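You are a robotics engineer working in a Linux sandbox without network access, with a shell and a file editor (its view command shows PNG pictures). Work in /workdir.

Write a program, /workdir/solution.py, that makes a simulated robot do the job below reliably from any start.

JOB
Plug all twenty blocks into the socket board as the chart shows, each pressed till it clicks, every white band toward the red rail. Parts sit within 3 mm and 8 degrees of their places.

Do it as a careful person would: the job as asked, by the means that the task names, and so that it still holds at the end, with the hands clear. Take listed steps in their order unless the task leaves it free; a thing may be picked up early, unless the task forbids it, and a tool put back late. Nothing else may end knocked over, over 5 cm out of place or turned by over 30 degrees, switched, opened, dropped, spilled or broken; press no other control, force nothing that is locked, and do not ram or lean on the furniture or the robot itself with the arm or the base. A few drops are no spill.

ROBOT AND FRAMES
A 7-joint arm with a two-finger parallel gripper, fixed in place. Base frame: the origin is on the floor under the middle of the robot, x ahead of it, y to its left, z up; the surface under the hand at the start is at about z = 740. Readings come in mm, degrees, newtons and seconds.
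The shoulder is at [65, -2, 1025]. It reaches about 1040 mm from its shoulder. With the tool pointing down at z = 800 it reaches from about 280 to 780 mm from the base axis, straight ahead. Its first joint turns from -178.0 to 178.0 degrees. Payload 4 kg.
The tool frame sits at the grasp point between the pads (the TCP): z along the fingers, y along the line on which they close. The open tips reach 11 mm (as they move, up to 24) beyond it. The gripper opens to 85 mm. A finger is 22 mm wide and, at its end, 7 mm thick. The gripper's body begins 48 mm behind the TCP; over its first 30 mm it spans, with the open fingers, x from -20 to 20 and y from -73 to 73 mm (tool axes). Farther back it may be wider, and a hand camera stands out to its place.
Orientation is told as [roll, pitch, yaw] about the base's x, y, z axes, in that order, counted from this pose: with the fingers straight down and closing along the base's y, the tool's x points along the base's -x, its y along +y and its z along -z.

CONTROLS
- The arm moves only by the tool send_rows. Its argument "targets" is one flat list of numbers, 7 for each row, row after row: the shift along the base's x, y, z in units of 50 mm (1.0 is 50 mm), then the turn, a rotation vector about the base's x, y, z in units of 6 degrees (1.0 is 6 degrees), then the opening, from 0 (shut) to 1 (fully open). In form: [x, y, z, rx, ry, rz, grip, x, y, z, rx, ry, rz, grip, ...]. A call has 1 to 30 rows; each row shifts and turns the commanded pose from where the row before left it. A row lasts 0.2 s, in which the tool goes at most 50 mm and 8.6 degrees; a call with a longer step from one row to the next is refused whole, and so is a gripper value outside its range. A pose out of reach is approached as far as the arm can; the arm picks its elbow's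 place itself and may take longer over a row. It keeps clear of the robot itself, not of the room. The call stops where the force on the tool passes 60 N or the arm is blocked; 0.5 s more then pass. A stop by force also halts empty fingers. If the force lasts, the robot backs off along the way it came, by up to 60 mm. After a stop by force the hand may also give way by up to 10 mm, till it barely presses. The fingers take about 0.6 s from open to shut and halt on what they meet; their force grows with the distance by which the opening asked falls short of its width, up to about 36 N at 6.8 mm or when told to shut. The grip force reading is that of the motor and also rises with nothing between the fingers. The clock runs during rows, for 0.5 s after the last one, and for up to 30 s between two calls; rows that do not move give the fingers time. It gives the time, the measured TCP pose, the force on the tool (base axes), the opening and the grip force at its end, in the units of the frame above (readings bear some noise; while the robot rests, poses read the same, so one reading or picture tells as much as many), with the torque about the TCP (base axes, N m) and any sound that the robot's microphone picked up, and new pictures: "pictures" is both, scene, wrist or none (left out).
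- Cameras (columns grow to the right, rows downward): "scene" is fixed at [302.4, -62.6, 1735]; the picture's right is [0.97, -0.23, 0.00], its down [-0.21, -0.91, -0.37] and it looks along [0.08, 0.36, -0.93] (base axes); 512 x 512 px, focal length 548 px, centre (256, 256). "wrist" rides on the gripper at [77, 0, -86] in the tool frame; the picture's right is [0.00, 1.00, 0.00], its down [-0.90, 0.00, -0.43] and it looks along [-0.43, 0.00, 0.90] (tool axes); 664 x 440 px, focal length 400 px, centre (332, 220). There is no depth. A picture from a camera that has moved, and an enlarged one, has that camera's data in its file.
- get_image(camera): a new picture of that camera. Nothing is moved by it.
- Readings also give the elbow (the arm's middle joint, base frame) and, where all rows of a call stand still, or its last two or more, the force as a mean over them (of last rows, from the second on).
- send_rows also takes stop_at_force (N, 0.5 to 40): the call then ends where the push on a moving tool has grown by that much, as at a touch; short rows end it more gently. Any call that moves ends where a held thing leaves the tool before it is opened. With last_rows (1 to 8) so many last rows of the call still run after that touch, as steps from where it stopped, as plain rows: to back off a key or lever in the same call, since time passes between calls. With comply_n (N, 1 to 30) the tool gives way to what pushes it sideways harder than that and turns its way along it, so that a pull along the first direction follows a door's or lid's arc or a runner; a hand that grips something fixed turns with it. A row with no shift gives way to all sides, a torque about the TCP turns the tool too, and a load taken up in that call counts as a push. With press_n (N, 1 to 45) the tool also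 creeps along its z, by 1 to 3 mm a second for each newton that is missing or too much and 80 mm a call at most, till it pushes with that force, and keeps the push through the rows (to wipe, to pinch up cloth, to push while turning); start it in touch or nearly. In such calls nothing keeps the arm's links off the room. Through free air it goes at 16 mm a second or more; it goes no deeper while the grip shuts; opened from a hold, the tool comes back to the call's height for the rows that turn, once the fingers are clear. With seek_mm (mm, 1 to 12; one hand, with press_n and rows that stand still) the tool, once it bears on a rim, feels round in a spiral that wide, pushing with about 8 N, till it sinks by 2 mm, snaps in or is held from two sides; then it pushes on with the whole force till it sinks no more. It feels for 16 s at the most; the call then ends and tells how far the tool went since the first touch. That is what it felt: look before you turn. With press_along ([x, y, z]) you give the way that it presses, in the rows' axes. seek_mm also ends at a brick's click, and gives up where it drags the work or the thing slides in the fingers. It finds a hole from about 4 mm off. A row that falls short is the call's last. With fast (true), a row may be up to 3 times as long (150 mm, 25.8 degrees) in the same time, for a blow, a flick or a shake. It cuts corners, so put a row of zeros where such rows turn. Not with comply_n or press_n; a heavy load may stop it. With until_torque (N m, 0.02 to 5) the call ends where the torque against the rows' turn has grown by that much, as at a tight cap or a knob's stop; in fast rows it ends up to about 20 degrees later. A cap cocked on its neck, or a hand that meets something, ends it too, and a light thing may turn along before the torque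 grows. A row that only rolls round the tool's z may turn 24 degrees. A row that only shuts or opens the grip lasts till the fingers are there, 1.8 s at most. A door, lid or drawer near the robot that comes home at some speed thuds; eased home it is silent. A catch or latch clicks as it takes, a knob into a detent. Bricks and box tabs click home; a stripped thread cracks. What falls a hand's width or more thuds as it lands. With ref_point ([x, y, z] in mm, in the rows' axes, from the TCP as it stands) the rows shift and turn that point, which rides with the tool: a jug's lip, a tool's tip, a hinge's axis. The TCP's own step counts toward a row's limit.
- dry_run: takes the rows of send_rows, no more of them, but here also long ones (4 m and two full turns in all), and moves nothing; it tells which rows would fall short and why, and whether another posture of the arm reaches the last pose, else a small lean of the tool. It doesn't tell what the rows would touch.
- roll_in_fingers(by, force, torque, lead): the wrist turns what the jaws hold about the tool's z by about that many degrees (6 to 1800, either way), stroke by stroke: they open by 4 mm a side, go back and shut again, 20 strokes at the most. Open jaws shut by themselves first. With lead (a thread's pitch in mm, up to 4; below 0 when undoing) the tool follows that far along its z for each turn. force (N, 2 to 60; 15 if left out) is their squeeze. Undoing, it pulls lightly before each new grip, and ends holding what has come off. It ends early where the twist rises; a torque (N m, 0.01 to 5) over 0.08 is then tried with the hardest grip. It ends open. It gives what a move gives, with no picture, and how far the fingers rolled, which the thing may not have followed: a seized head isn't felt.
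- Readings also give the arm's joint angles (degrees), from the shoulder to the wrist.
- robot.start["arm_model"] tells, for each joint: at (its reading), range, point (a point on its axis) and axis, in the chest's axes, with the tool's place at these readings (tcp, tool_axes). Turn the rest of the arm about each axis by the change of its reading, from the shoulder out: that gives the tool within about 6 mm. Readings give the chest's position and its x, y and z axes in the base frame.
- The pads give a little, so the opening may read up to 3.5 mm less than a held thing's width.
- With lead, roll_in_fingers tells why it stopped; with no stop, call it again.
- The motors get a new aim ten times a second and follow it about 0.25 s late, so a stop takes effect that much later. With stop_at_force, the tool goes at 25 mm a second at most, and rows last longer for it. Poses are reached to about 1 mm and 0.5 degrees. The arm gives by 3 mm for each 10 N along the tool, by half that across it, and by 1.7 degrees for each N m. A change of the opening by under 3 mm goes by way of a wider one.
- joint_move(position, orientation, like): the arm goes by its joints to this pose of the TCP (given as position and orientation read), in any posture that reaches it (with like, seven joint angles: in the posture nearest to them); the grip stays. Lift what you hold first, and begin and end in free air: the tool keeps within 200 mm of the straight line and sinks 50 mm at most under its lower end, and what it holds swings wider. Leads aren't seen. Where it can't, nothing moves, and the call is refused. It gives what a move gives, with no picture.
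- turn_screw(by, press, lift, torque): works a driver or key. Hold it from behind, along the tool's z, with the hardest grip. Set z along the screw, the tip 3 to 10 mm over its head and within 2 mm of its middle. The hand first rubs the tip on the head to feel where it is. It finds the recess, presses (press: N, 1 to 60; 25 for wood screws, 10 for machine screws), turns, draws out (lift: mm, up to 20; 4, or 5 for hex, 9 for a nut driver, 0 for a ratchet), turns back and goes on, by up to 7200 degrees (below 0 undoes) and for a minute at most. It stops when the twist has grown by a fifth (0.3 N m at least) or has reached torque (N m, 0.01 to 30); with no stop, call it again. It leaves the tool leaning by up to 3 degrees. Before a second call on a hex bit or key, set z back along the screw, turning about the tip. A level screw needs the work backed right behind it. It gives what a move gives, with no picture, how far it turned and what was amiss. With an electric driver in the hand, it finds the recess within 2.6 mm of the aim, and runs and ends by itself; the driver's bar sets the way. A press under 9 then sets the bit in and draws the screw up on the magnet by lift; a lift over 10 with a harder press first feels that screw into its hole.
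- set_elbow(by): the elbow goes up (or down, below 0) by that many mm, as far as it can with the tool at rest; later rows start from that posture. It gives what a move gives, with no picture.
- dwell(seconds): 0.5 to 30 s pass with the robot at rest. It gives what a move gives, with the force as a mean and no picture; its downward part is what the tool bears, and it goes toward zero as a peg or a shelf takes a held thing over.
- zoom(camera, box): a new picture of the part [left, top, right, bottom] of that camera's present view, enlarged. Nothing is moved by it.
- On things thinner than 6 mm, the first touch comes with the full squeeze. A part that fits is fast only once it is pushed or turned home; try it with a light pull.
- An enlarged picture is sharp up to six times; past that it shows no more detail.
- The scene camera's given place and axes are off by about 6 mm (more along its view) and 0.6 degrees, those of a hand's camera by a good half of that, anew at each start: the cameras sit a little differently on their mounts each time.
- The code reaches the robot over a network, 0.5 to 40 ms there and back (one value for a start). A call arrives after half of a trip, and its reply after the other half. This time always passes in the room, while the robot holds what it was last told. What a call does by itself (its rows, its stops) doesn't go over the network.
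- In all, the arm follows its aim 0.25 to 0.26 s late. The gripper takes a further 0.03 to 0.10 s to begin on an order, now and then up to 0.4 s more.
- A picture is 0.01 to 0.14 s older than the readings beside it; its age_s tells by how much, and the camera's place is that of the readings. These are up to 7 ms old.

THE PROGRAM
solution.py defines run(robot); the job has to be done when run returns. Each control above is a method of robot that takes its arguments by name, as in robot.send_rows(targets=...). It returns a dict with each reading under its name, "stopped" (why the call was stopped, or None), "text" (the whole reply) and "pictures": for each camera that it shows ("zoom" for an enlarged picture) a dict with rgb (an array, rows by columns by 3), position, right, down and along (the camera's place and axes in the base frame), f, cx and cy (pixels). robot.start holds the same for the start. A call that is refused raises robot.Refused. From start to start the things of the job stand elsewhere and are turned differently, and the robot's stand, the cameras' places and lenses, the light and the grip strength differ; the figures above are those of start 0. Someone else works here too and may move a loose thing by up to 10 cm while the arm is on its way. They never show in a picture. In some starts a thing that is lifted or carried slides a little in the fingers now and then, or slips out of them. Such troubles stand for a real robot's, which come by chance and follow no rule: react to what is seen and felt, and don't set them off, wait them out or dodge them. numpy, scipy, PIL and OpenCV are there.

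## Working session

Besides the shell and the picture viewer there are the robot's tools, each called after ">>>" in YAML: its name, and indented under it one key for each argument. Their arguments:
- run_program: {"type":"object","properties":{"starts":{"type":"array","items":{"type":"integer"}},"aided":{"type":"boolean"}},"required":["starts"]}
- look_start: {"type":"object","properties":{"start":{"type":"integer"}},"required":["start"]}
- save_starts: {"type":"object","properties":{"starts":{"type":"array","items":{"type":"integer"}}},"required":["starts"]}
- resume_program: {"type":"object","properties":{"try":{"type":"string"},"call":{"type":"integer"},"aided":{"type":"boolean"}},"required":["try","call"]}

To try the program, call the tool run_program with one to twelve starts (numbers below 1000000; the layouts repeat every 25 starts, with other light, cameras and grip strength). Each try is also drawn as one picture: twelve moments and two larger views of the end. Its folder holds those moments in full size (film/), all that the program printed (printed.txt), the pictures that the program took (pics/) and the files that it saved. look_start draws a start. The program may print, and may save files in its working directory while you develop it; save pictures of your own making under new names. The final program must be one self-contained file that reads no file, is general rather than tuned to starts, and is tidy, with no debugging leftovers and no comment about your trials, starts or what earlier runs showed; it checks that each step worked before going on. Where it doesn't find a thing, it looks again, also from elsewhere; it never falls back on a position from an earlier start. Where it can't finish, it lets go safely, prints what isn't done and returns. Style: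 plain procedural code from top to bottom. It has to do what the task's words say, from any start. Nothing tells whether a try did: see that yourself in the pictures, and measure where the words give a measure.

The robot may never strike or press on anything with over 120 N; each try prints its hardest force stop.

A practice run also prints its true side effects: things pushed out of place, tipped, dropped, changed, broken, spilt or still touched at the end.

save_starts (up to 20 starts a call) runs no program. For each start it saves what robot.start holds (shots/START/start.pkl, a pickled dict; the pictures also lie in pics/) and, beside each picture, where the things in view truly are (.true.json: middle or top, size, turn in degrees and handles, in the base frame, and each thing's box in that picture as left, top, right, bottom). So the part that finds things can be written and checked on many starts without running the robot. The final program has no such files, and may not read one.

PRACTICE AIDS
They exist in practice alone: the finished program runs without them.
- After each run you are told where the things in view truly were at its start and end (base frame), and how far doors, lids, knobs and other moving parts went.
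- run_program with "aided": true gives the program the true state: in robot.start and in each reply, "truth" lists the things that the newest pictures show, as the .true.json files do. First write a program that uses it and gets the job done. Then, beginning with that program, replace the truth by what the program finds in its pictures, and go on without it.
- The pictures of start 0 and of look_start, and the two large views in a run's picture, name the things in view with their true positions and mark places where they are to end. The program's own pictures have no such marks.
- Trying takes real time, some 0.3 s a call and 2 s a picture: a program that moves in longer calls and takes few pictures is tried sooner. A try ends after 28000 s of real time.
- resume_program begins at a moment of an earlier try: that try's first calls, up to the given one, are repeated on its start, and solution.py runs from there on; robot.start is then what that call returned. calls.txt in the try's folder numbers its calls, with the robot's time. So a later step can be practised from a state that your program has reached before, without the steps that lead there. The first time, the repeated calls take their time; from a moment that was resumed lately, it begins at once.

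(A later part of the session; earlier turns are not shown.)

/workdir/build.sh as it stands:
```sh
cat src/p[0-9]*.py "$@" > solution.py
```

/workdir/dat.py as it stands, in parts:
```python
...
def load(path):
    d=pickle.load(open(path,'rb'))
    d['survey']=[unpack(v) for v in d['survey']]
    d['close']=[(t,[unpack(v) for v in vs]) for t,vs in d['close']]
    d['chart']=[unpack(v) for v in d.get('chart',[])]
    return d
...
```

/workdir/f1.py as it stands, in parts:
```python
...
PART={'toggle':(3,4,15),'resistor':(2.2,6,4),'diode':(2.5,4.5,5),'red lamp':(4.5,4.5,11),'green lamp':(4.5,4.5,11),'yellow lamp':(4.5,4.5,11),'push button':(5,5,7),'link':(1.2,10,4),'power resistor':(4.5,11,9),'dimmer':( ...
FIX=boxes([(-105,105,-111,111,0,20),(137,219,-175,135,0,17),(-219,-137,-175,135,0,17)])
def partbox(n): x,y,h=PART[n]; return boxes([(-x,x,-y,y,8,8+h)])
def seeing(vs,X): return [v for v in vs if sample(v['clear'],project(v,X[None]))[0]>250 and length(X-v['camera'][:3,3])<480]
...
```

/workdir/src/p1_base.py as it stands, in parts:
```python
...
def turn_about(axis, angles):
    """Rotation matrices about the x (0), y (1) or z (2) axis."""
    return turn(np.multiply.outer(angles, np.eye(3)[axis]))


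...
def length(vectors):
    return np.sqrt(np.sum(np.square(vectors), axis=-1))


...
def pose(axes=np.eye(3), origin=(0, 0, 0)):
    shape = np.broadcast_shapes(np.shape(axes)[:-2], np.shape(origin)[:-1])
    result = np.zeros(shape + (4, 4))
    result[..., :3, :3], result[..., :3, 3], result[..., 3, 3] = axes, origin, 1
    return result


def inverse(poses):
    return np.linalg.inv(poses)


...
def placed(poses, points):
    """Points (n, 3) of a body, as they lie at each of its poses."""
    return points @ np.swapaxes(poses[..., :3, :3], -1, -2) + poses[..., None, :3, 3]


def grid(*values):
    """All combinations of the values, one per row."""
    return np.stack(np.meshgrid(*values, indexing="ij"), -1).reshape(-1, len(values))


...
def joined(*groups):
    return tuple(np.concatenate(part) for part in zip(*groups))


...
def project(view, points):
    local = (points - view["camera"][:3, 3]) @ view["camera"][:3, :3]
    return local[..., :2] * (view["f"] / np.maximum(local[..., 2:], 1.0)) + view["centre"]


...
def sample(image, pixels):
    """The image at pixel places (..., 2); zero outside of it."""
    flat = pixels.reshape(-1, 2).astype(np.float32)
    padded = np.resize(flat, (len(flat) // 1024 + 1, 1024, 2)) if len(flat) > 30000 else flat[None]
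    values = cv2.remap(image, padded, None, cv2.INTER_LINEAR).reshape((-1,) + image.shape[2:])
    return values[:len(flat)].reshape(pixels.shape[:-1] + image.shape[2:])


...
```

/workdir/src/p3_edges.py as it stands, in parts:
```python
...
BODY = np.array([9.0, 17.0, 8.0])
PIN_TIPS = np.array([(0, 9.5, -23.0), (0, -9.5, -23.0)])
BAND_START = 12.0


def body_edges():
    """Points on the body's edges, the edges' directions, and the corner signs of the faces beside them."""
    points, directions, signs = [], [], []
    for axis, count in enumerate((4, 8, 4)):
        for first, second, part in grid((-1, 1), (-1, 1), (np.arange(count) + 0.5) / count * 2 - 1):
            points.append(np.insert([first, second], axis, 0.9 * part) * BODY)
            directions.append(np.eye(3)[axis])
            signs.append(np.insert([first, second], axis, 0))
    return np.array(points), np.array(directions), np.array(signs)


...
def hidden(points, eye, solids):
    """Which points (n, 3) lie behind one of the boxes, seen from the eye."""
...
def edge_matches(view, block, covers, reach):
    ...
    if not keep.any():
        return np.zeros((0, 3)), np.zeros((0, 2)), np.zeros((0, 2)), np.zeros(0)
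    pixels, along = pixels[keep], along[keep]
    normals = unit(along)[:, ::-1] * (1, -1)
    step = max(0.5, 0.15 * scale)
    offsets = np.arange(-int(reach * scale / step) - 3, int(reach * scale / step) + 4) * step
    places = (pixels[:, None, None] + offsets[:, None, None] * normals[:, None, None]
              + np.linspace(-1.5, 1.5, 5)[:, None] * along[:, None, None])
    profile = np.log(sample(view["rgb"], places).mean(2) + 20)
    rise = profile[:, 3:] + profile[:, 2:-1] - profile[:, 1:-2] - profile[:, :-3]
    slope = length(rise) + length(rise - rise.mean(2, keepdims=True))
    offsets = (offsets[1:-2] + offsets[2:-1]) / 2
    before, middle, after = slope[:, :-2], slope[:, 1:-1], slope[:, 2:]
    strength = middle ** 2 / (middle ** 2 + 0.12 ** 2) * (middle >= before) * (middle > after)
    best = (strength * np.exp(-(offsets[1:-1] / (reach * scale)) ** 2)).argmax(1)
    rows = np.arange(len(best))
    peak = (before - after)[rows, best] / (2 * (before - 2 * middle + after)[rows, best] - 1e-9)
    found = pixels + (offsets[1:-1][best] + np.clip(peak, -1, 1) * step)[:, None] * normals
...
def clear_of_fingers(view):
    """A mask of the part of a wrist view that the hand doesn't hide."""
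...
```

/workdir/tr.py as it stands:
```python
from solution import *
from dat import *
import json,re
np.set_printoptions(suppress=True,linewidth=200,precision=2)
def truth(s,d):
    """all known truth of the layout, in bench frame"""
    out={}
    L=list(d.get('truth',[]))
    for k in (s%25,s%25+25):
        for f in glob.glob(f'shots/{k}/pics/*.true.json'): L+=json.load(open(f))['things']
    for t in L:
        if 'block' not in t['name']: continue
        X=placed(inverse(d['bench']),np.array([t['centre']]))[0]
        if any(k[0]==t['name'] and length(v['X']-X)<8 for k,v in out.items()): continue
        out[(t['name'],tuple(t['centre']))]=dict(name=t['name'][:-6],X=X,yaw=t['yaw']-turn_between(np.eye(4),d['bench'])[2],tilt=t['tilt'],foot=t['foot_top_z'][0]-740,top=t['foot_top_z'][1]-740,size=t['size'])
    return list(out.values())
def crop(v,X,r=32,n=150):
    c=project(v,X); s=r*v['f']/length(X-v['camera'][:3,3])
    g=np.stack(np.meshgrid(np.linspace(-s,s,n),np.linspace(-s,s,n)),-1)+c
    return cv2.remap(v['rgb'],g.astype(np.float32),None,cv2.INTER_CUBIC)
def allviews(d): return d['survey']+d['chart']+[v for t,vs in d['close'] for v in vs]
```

View /workdir/v/m.png

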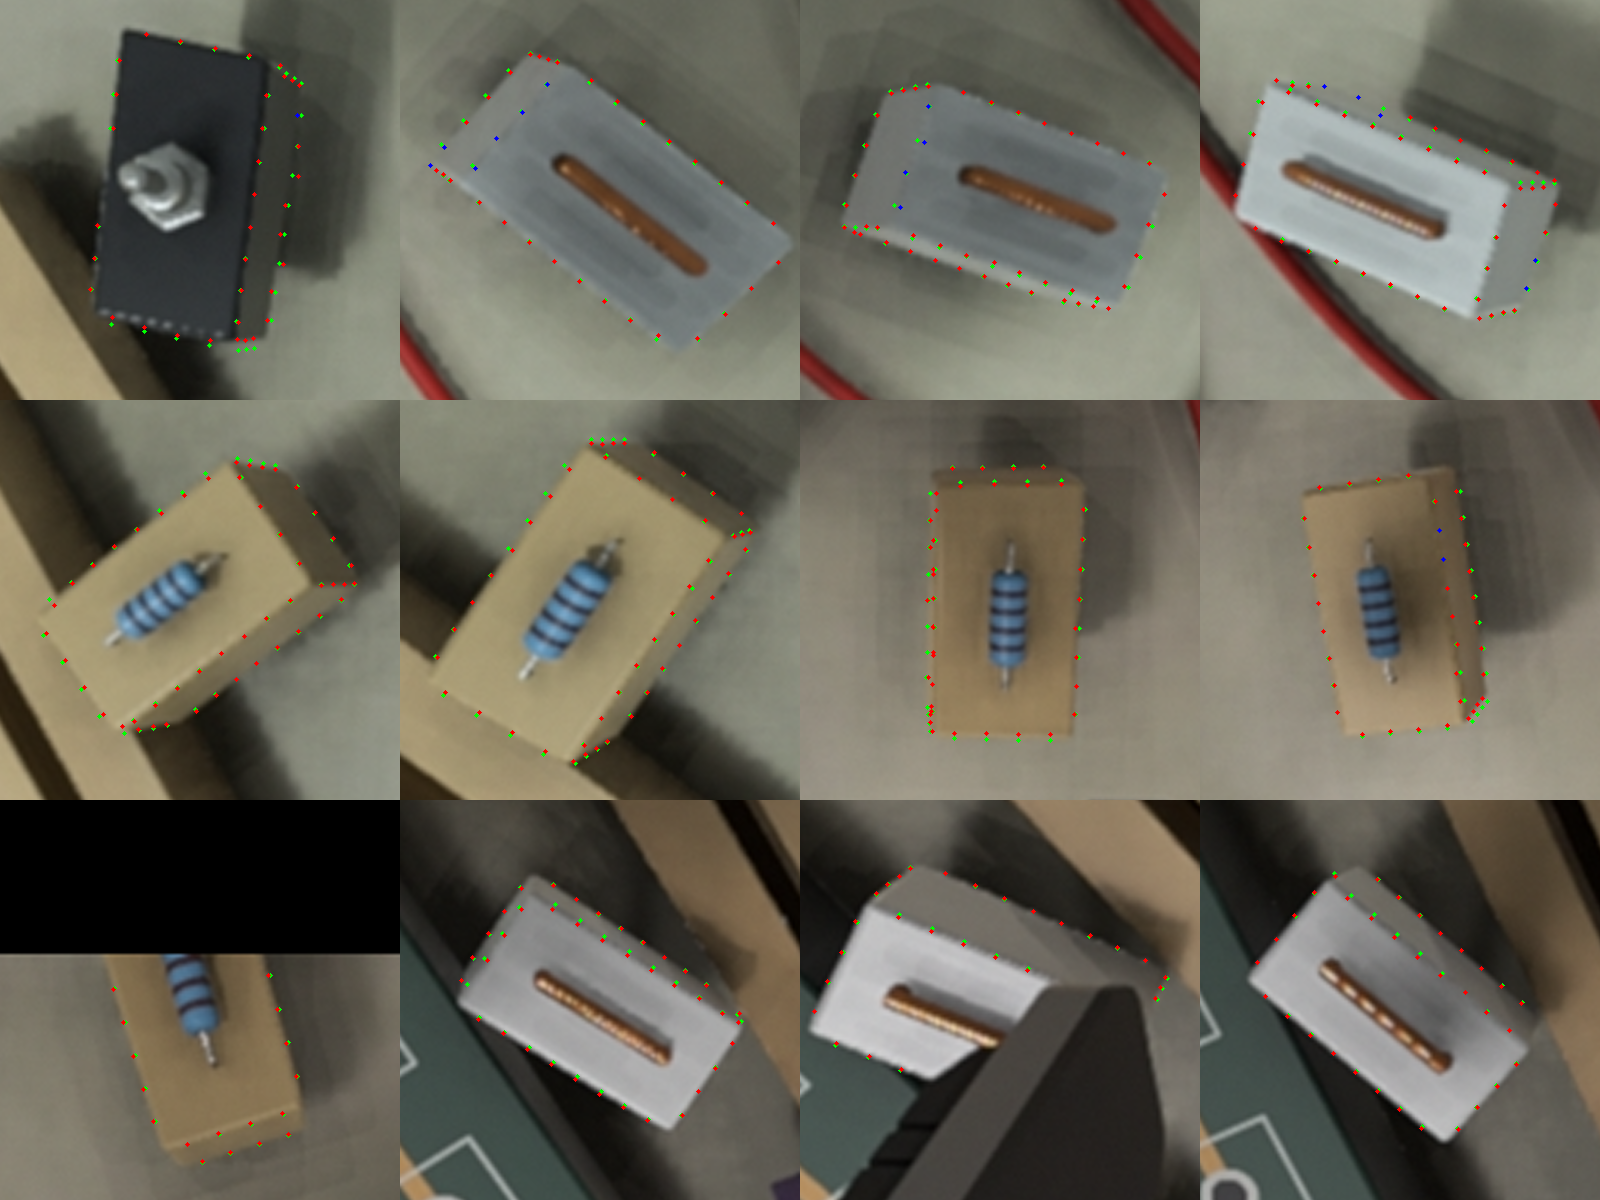

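```bash
cd /workdir; python3 - <<'E'
s=open('src/p3_edges.py').read()
s=s.replace("points.append(np.insert([first, second], axis, 0.9 * part) * BODY)","points.append(np.insert([first, second], axis, 0.9 * part) * (BODY - BEVEL))")
s=s.replace("BAND_START = 12.0\n","BAND_START = 12.0\nBEVEL = 0.18\n")
s=s.replace('''    profile = np.log(sample(view["rgb"], places).mean(2) + 20)
''','''    profile = sample(view["rgb"], places).mean(2)
    profile /= profile.mean(1, keepdims=True) + 20
''')
open('src/p3_edges.py','w').write(s)
E
sh build.sh; python3 f1.py | tail -4; cat > f3.py <<'E'
from f1 import *
U=pickle.load(open('upright.pkl','rb'))
S={}
for s in range(100,112):
    d=load(f'runs/011_start{s}/data.pkl'); vs=allviews(d)
    for v in vs: v['clear']=clear_of_fingers(v)
    def med(pts,views):
        out=[]
        for v in views:
            px=project(v,pts); ok=sample(v['clear'],px)>250
            if ok.sum()>20: out.append(np.median(sample(v['rgb'],px)[ok],0))
        return np.array(out)
    tab=med(np.r_[grid(np.arange(-240,300,8),np.arange(140,185,8),[0]),grid(np.arange(-120,120,8),np.arange(-220,-130,8),[0]),grid(np.arange(235,320,8),np.arange(-220,180,8),[0])],d['survey'])
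    brd=med(grid([-63,-21,21,63],np.arange(-90,90,4),[20]),d['survey']); rack=med(grid([-185,-170,170,185],np.arange(-160,120,4),[17]),d['survey'])
    t=np.median(tab,0); print(s,t,tab[:,1].min(),tab[:,1].max(),np.median(brd,0)/t,np.median(rack,0)/t)
    for n,B in U[s]:
        for v in seeing(vs,B[:3,3]):
            eye=placed(inverse(B),v['camera'][:3,3][None])[0]
            for ax,sg,P in ((2,1,grid([-6.5,6.5],[-14,-11,-8,8,9.5],[8])),(0,1,grid([9],[-13,-6,0,8],[-5,0,5])),(0,-1,grid([-9],[-13,-6,0,8],[-5,0,5])),(1,-1,grid([-5,0,5],[-17],[-5,0,5])),(1,1,grid([-5,0,5],[17],[-5,0,5]))):
                if (sg*eye[ax]-BODY[ax])/length(eye)<0.3: continue
                W=placed(B,P); ok=~hidden(W,v['camera'][:3,3],joined(FIX,(B@partbox(n)[0],partbox(n)[1])))&(sample(v['clear'],project(v,W))>250)
                if ok.sum()<4: continue
                m='band' if (ax,sg)==(1,1) and n in('diode','red lamp','green lamp','yellow lamp','buzzer','capacitor') else n
                S.setdefault(m,[]).append(np.r_[np.median(sample(v['rgb'],project(v,W[ok])),0),t,ax==2,s])
            x,y,h=PART[n]; c=sample(v['rgb'],project(v,placed(B,np.array([[0,0,8+h-1.]]))))[0]
            S.setdefault('part '+n,[]).append(np.r_[c,t,1,s])
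    for c in tab: S.setdefault('table',[]).append(np.r_[c,t,1,s])
    for c in rack: S.setdefault('rack',[]).append(np.r_[c,t,1,s])
    for c in brd: S.setdefault('board',[]).append(np.r_[c,t,1,s])
pickle.dump(S,open('cols.pkl','wb'))
im=np.full((900,1800,3),128,np.uint8)
for m,R in S.items():
    R=np.array(R); c=R[:,:3]/R[:,3:6]*(150,150,135); L=np.log(c+12); a=L[:,0]-L[:,1]; b=(L[:,0]+L[:,1])/2-L[:,2]; l=L.mean(1)
    print(m.ljust(20),len(R),np.median(c,0).round(),np.array([np.median(q) for q in (l,a,b)]),np.array([q.std() for q in (l,a,b)]))
    if m.startswith('part'): continue
    for k in range(len(R)):
        col=np.median(c,0).clip(0,255).tolist() if m not in('table','rack','board','band','push button','link') else {'table':(0,255,0),'rack':(255,255,0),'board':(0,80,0),'band':(255,255,255),'link':(200,200,255),'push button':(70,70,200)}[m]
        cv2.circle(im,(int(400+a[k]*330),int(520-b[k]*330)),2,col,-1); cv2.circle(im,(int(1300+b[k]*330),int(880-(l[k]-3)*330)),2,col,-1)
cv2.imwrite('v/m.png',im[...,::-1])
E
python3 f3.py
```

```text
153
[-0.08  0.04 -0.03  0.05 -0.06  0.11  0.7  -0.07  0.05 -0.03  0.05 -0.03  0.09  0.71  5.13  0.05]
[0.53 0.56 0.32 0.99 1.3  0.52 0.07 0.53 0.55 0.26 0.83 1.13 0.44 0.06 2.01 0.02]
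[-1.53 -1.26 -1.41 -3.38 -2.94 -1.63  0.51 -1.53 -1.27 -0.74 -2.47 -3.02 -1.33  0.55  2.    0.01]
100 [157. 162. 146.] 128.0 210.0 [0.36 0.51 0.5 ] [1.25 1.07 0.92]
101 [139.  132.  117.5] 112.0 151.0 [0.4  0.55 0.56] [1.22 1.09 0.9 ]
102 [135. 134. 126.] 99.0 157.0 [0.34 0.5  0.49] [1.16 1.04 0.87]
103 [146.5 138.5 114. ] 86.0 175.0 [0.4  0.53 0.54] [1.13 1.   0.81]
104 [160. 163. 149.] 125.0 202.5 [0.39 0.58 0.56] [1.3  1.16 0.99]
105 [161.5 152.5 129.5] 113.0 186.0 [0.4  0.56 0.56] [1.19 1.05 0.88]
106 [149.5 143.  116.5] 111.0 173.0 [0.37 0.53 0.52] [1.18 1.05 0.89]
107 [139.  135.5 116. ] 104.0 181.0 [0.39 0.56 0.55] [1.25 1.11 0.91]
108 [135.5 137.5 133.5] 98.0 169.5 [0.37 0.53 0.52] [1.25 1.09 0.9 ]
109 [154.5 152.5 129.5] 102.0 187.0 [0.37 0.53 0.53] [1.23 1.07 0.91]
110 [151.5 147.  135. ] 112.0 164.0 [0.36 0.52 0.52] [1.18 1.04 0.89]
111 [203.5  193.   164.75] 137.0 220.0 [0.42 0.58 0.58] [1.19 1.05 0.88]
toggle               215 [45. 46. 45.] [ 4.04 -0.03 -0.04] [0.34 0.03 0.07]
part toggle          132 [149. 151. 149.] [ 5.08 -0.02  0.  ] [1.06 0.02 0.03]
resistor             309 [122. 108.  78.] [4.72 0.1  0.34] [0.3  0.02 0.04]
part resistor        181 [ 94. 125. 153.] [ 4.9  -0.25 -0.31] [0.51 0.07 0.07]
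diode                140 [ 77.  57. 113.] [ 4.49  0.26 -0.4 ] [0.34 0.07 0.13]
part diode           84 [70. 72. 75.] [ 4.44 -0.03 -0.06] [0.49 0.02 0.02]
band                 59 [114. 115. 110.] [ 4.83 -0.02  0.04] [0.17 0.04 0.06]
push button          324 [80. 84. 86.] [ 4.56 -0.05 -0.07] [0.27 0.02 0.05]
part push button     184 [166.  47.  44.] [4.44 1.05 0.57] [0.47 0.27 0.15]
link                 318 [155. 161. 157.] [ 5.14 -0.03 -0.01] [0.23 0.02 0.04]
part link            191 [112.  82.  62.] [4.56 0.25 0.34] [0.6  0.11 0.16]
green lamp           82 [43. 92. 49.] [ 4.25 -0.62  0.2 ] [0.25 0.14 0.06]
part green lamp      55 [ 53. 114.  66.] [ 4.46 -0.61  0.14] [0.62 0.21 0.05]
dimmer               148 [42. 93. 98.] [ 4.45 -0.59 -0.32] [0.27 0.22 0.15]
part dimmer          87 [43. 46. 48.] [ 4.06 -0.04 -0.05] [0.66 0.02 0.03]
yellow lamp          69 [188. 173.  49.] [4.9  0.16 1.03] [0.31 0.06 0.24]
part yellow lamp     47 [221. 194.  80.] [5.1  0.11 0.8 ] [0.76 0.06 0.31]
buzzer               182 [157.  84.  37.] [4.52 0.54 0.84] [0.32 0.07 0.22]
part buzzer          112 [155. 144. 115.] [5.   0.05 0.23] [0.72 0.03 0.11]
table                238 [150. 150. 135.] [5.05 0.   0.1 ] [0.11 0.01 0.02]
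rack                 202 [181. 160. 121.] [5.1  0.12 0.33] [0.11 0.02 0.05]
board                161 [58. 80. 72.] [ 4.4  -0.29 -0.05] [0.18 0.05 0.01]
red lamp             103 [122.  38.  34.] [4.23 0.99 0.57] [0.26 0.18 0.11]
part red lamp        64 [151.  54.  50.] [4.47 0.85 0.47] [0.72 0.3  0.17]
power resistor       136 [75. 57. 44.] [4.24 0.25 0.32] [0.28 0.07 0.1 ]
part power resistor  81 [199. 203. 199.] [ 5.35 -0.02  0.02] [0.92 0.01 0.02]
light sensor         43 [137.  83. 105.] [4.77 0.44 0.01] [0.26 0.04 0.05]
part light sensor    25 [136.  65.  38.] [4.44 0.65 0.68] [0.45 0.16 0.2 ]
capacitor            22 [ 48.  70. 104.] [ 4.45 -0.29 -0.61] [0.23 0.14 0.19]
part capacitor       13 [129. 133. 133.] [ 4.97 -0.02  0.  ] [0.96 0.01 0.02]
```

View /workdir/v/m.png

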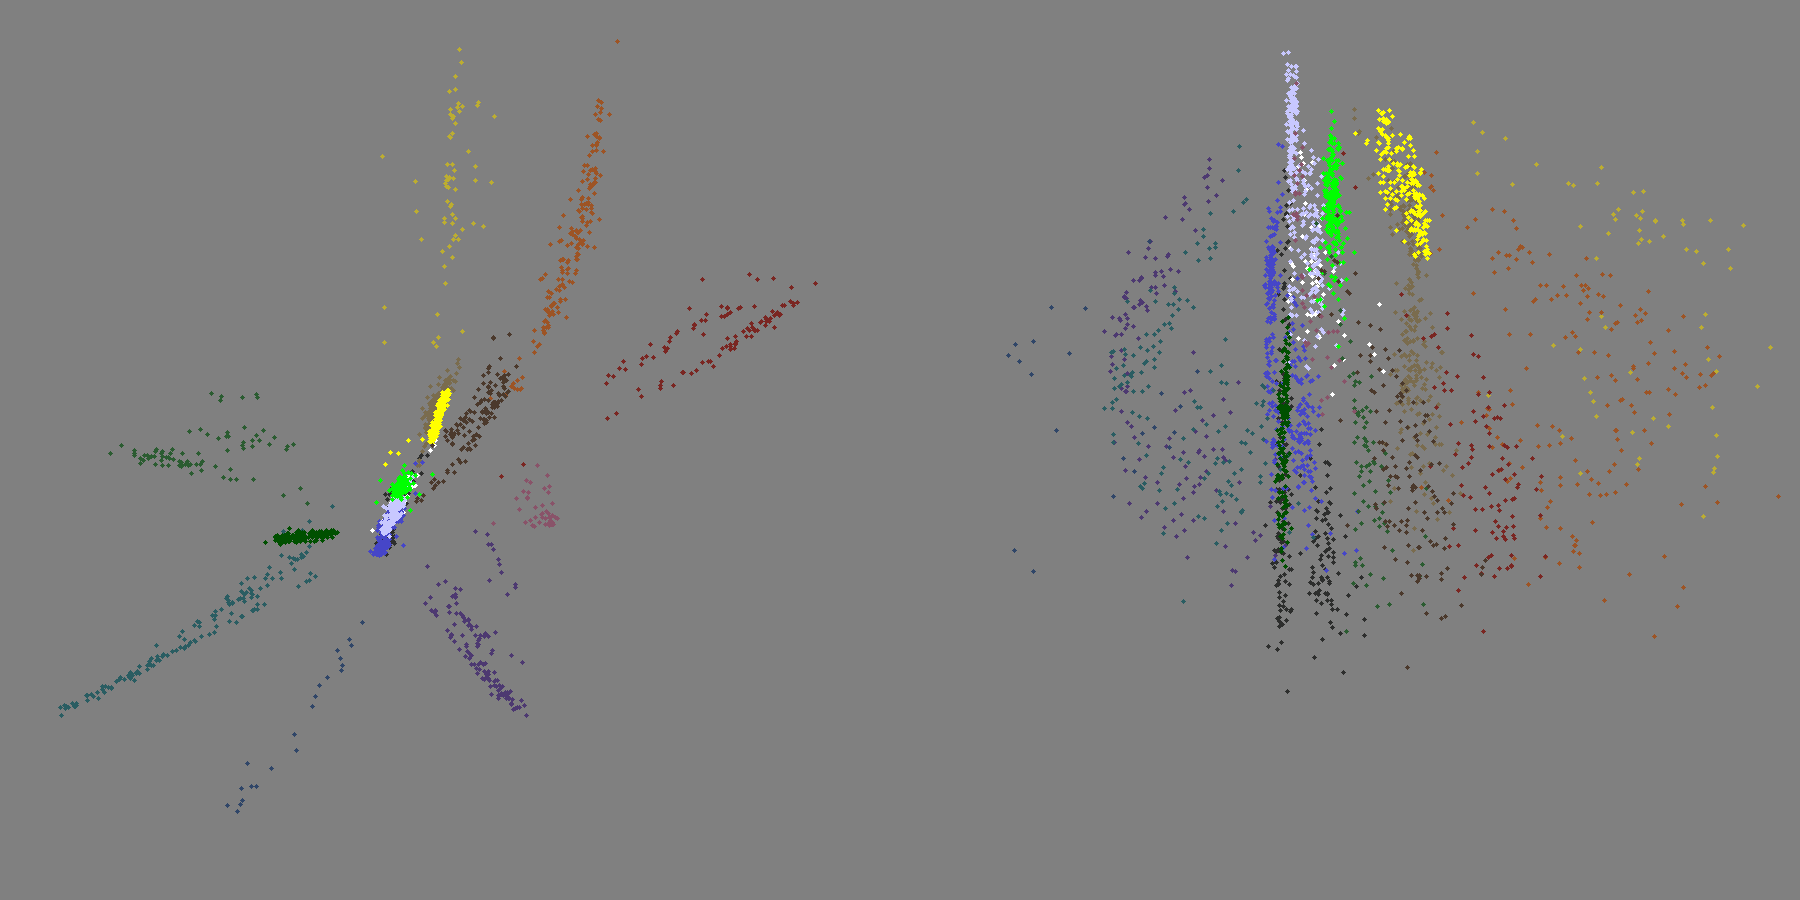

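```bash
cd /workdir; cat > f4.py <<'E'
from f1 import *
S=pickle.load(open('cols.pkl','rb'))
names=[['toggle','push button','toggle','push button','light sensor'],['resistor','link','dimmer','diode','power resistor'],['diode','power resistor','resistor','link','capacitor'],['red lamp','green lamp','yellow lamp','buzzer','bulb']]
C={}
for s,y0,yaw,x0 in ((103,225.28,2.05,3.3),(104,205.74,-6.15,17.5),(108,191,0,33.2),(101,212.58,-7.27,71)):
    d=load(f'runs/011_start{s}/data.pkl'); F=pose(turn_about(2,yaw)@turn_about(0,60),(0,y0,0))@pose(origin=(x0,0,0))
    for v in d['chart']: v['clear']=clear_of_fingers(v)
    def col(x,y,w=8):
        P=placed(F,grid(x+np.linspace(-w,w,5),y+np.linspace(-1.5,1.5,3),[0])); o=[sample(v['rgb'],project(v,P))[sample(v['clear'],project(v,P))>250] for v in d['chart']]
        return np.median(np.concatenate(o),0)
    white=(col(-100.8,175.4-21)+col(57,115.4-21))/2
    for r in range(4):
        for c in range(5): C.setdefault(names[r][c],[]).append(col(-179.7+78.9*c,235.4-60*r-21)/white*(200,206,206))
    for n,r,c in (('resistor',1,0),('bulb',3,4),('light sensor',0,4),('link',1,1),('push button',0,1)): C.setdefault('part '+n,[]).append(col(-179.7+78.9*c,235.4-60*r,1)/white*(200,206,206))
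    C.setdefault('redline',[]).append(col(0,271.4)/white*(200,206,206));C.setdefault('blueline',[]).append(col(0,20.3)/white*(200,206,206));C.setdefault('paper',[]).append(col(20,205)/white*(200,206,206))
for n in C:
    print(n.ljust(18),np.mean(C[n],0).round(),np.std(C[n],0).round(),end=' ')
    if n in S:
        R=np.array(S[n]); c=R[:,:3]/R[:,3:6]*(150,150,135); top=c[R[:,6]==1]; sat=top.max(1)/top.min(1)
        print('top',np.median(top,0).round(),'sat',np.median(top[sat>=np.percentile(sat,75)],0).round(),'side',np.median(c[R[:,6]==0],0).round(),np.percentile(top.max(1),[5,95]).round(),end='')
    print()
E
python3 f4.py 2>&1 | grep -v Warn
```

```text
  R=np.array(S[n]); c=R[:,:3]/R[:,3:6]*(150,150,135); top=c[R[:,6]==1]; sat=top.max(1)/top.min(1)
  return _methods._mean(a, axis=axis, dtype=dtype,
  ret = um.true_divide(
toggle             [43. 45. 48.] [2. 3. 3.] top [49. 52. 54.] sat [38. 40. 43.] side [42. 43. 39.] [ 33. 143.]
push button        [112. 120. 129.] [4. 5. 6.] top [101. 108. 115.] sat [85. 91. 98.] side [64. 67. 66.] [ 67. 146.]
light sensor       [194. 118. 152.] [6. 4. 4.] top [177. 110. 141.] sat [140.  83. 107.] side [115.  71.  84.] [132. 225.]
resistor           [186. 166. 120.] [5. 5. 4.] top [160. 144. 106.] sat [144. 128.  92.] side [94. 83. 59.] [ 99. 193.]
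link               [200. 206. 206.] [5. 5. 5.] top [176. 184. 184.] sat [175. 184. 186.] side [127. 130. 123.] [109. 223.]
dimmer             [ 37. 126. 135.] [2. 2. 3.] top [ 43. 117. 124.] sat [ 35. 108. 117.] side [41. 72. 71.] [ 75. 164.]
diode              [ 99.  64. 150.] [4. 3. 5.] top [101.  73. 147.] sat [ 83.  54. 127.] side [57. 43. 71.] [ 87. 188.]
power resistor     [105.  70.  50.] [4. 3. 3.] top [94. 68. 54.] sat [72. 50. 36.] side [63. 49. 36.] [ 54. 126.]
capacitor          [ 43.  81. 161.] [2. 2. 5.] top [ 47.  81. 161.] sat [19. 41. 85.] side [49. 62. 93.] [ 81. 176.]
red lamp           [182.  50.  46.] [4. 2. 2.] top [143.  39.  36.] sat [135.  32.  30.] side [107.  37.  30.] [ 88. 187.]
green lamp         [ 51. 131.  64.] [3. 5. 3.] top [ 45. 105.  55.] sat [38. 99. 49.] side [40. 70. 39.] [ 63. 141.]
yellow lamp        [210. 176.  33.] [3. 4. 4.] top [214. 185.  60.] sat [157. 129.  28.] side [118.  92.  35.] [131. 236.]
buzzer             [201. 107.  39.] [4. 4. 3.] top [187. 103.  49.] sat [172.  89.  30.] side [107.  59.  29.] [105. 216.]
bulb               [147. 188. 204.] [8. 8. 9.] 
part resistor      [105. 163. 201.] [2. 5. 5.] top [ 94. 125. 153.] sat [nan nan nan] side [nan nan nan] [ 59. 199.]
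part bulb          [208. 205. 166.] [9. 9. 7.] 
part light sensor  [147.  66.  39.] [7. 3. 3.] top [136.  65.  38.] sat [nan nan nan] side [nan nan nan] [ 92. 171.]
part link          [164. 114.  81.] [4. 3. 4.] top [112.  82.  62.] sat [nan nan nan] side [nan nan nan] [  0. 209.]
part push button   [178.  47.  44.] [10.  4.  4.] top [166.  47.  44.] sat [nan nan nan] side [nan nan nan] [ 85. 196.]
redline            [184.  47.  43.] [13.  4.  4.] 
blueline           [ 51. 103. 190.] [2. 3. 5.] 
paper              [161. 179. 169.] [5. 5. 5.] 
```

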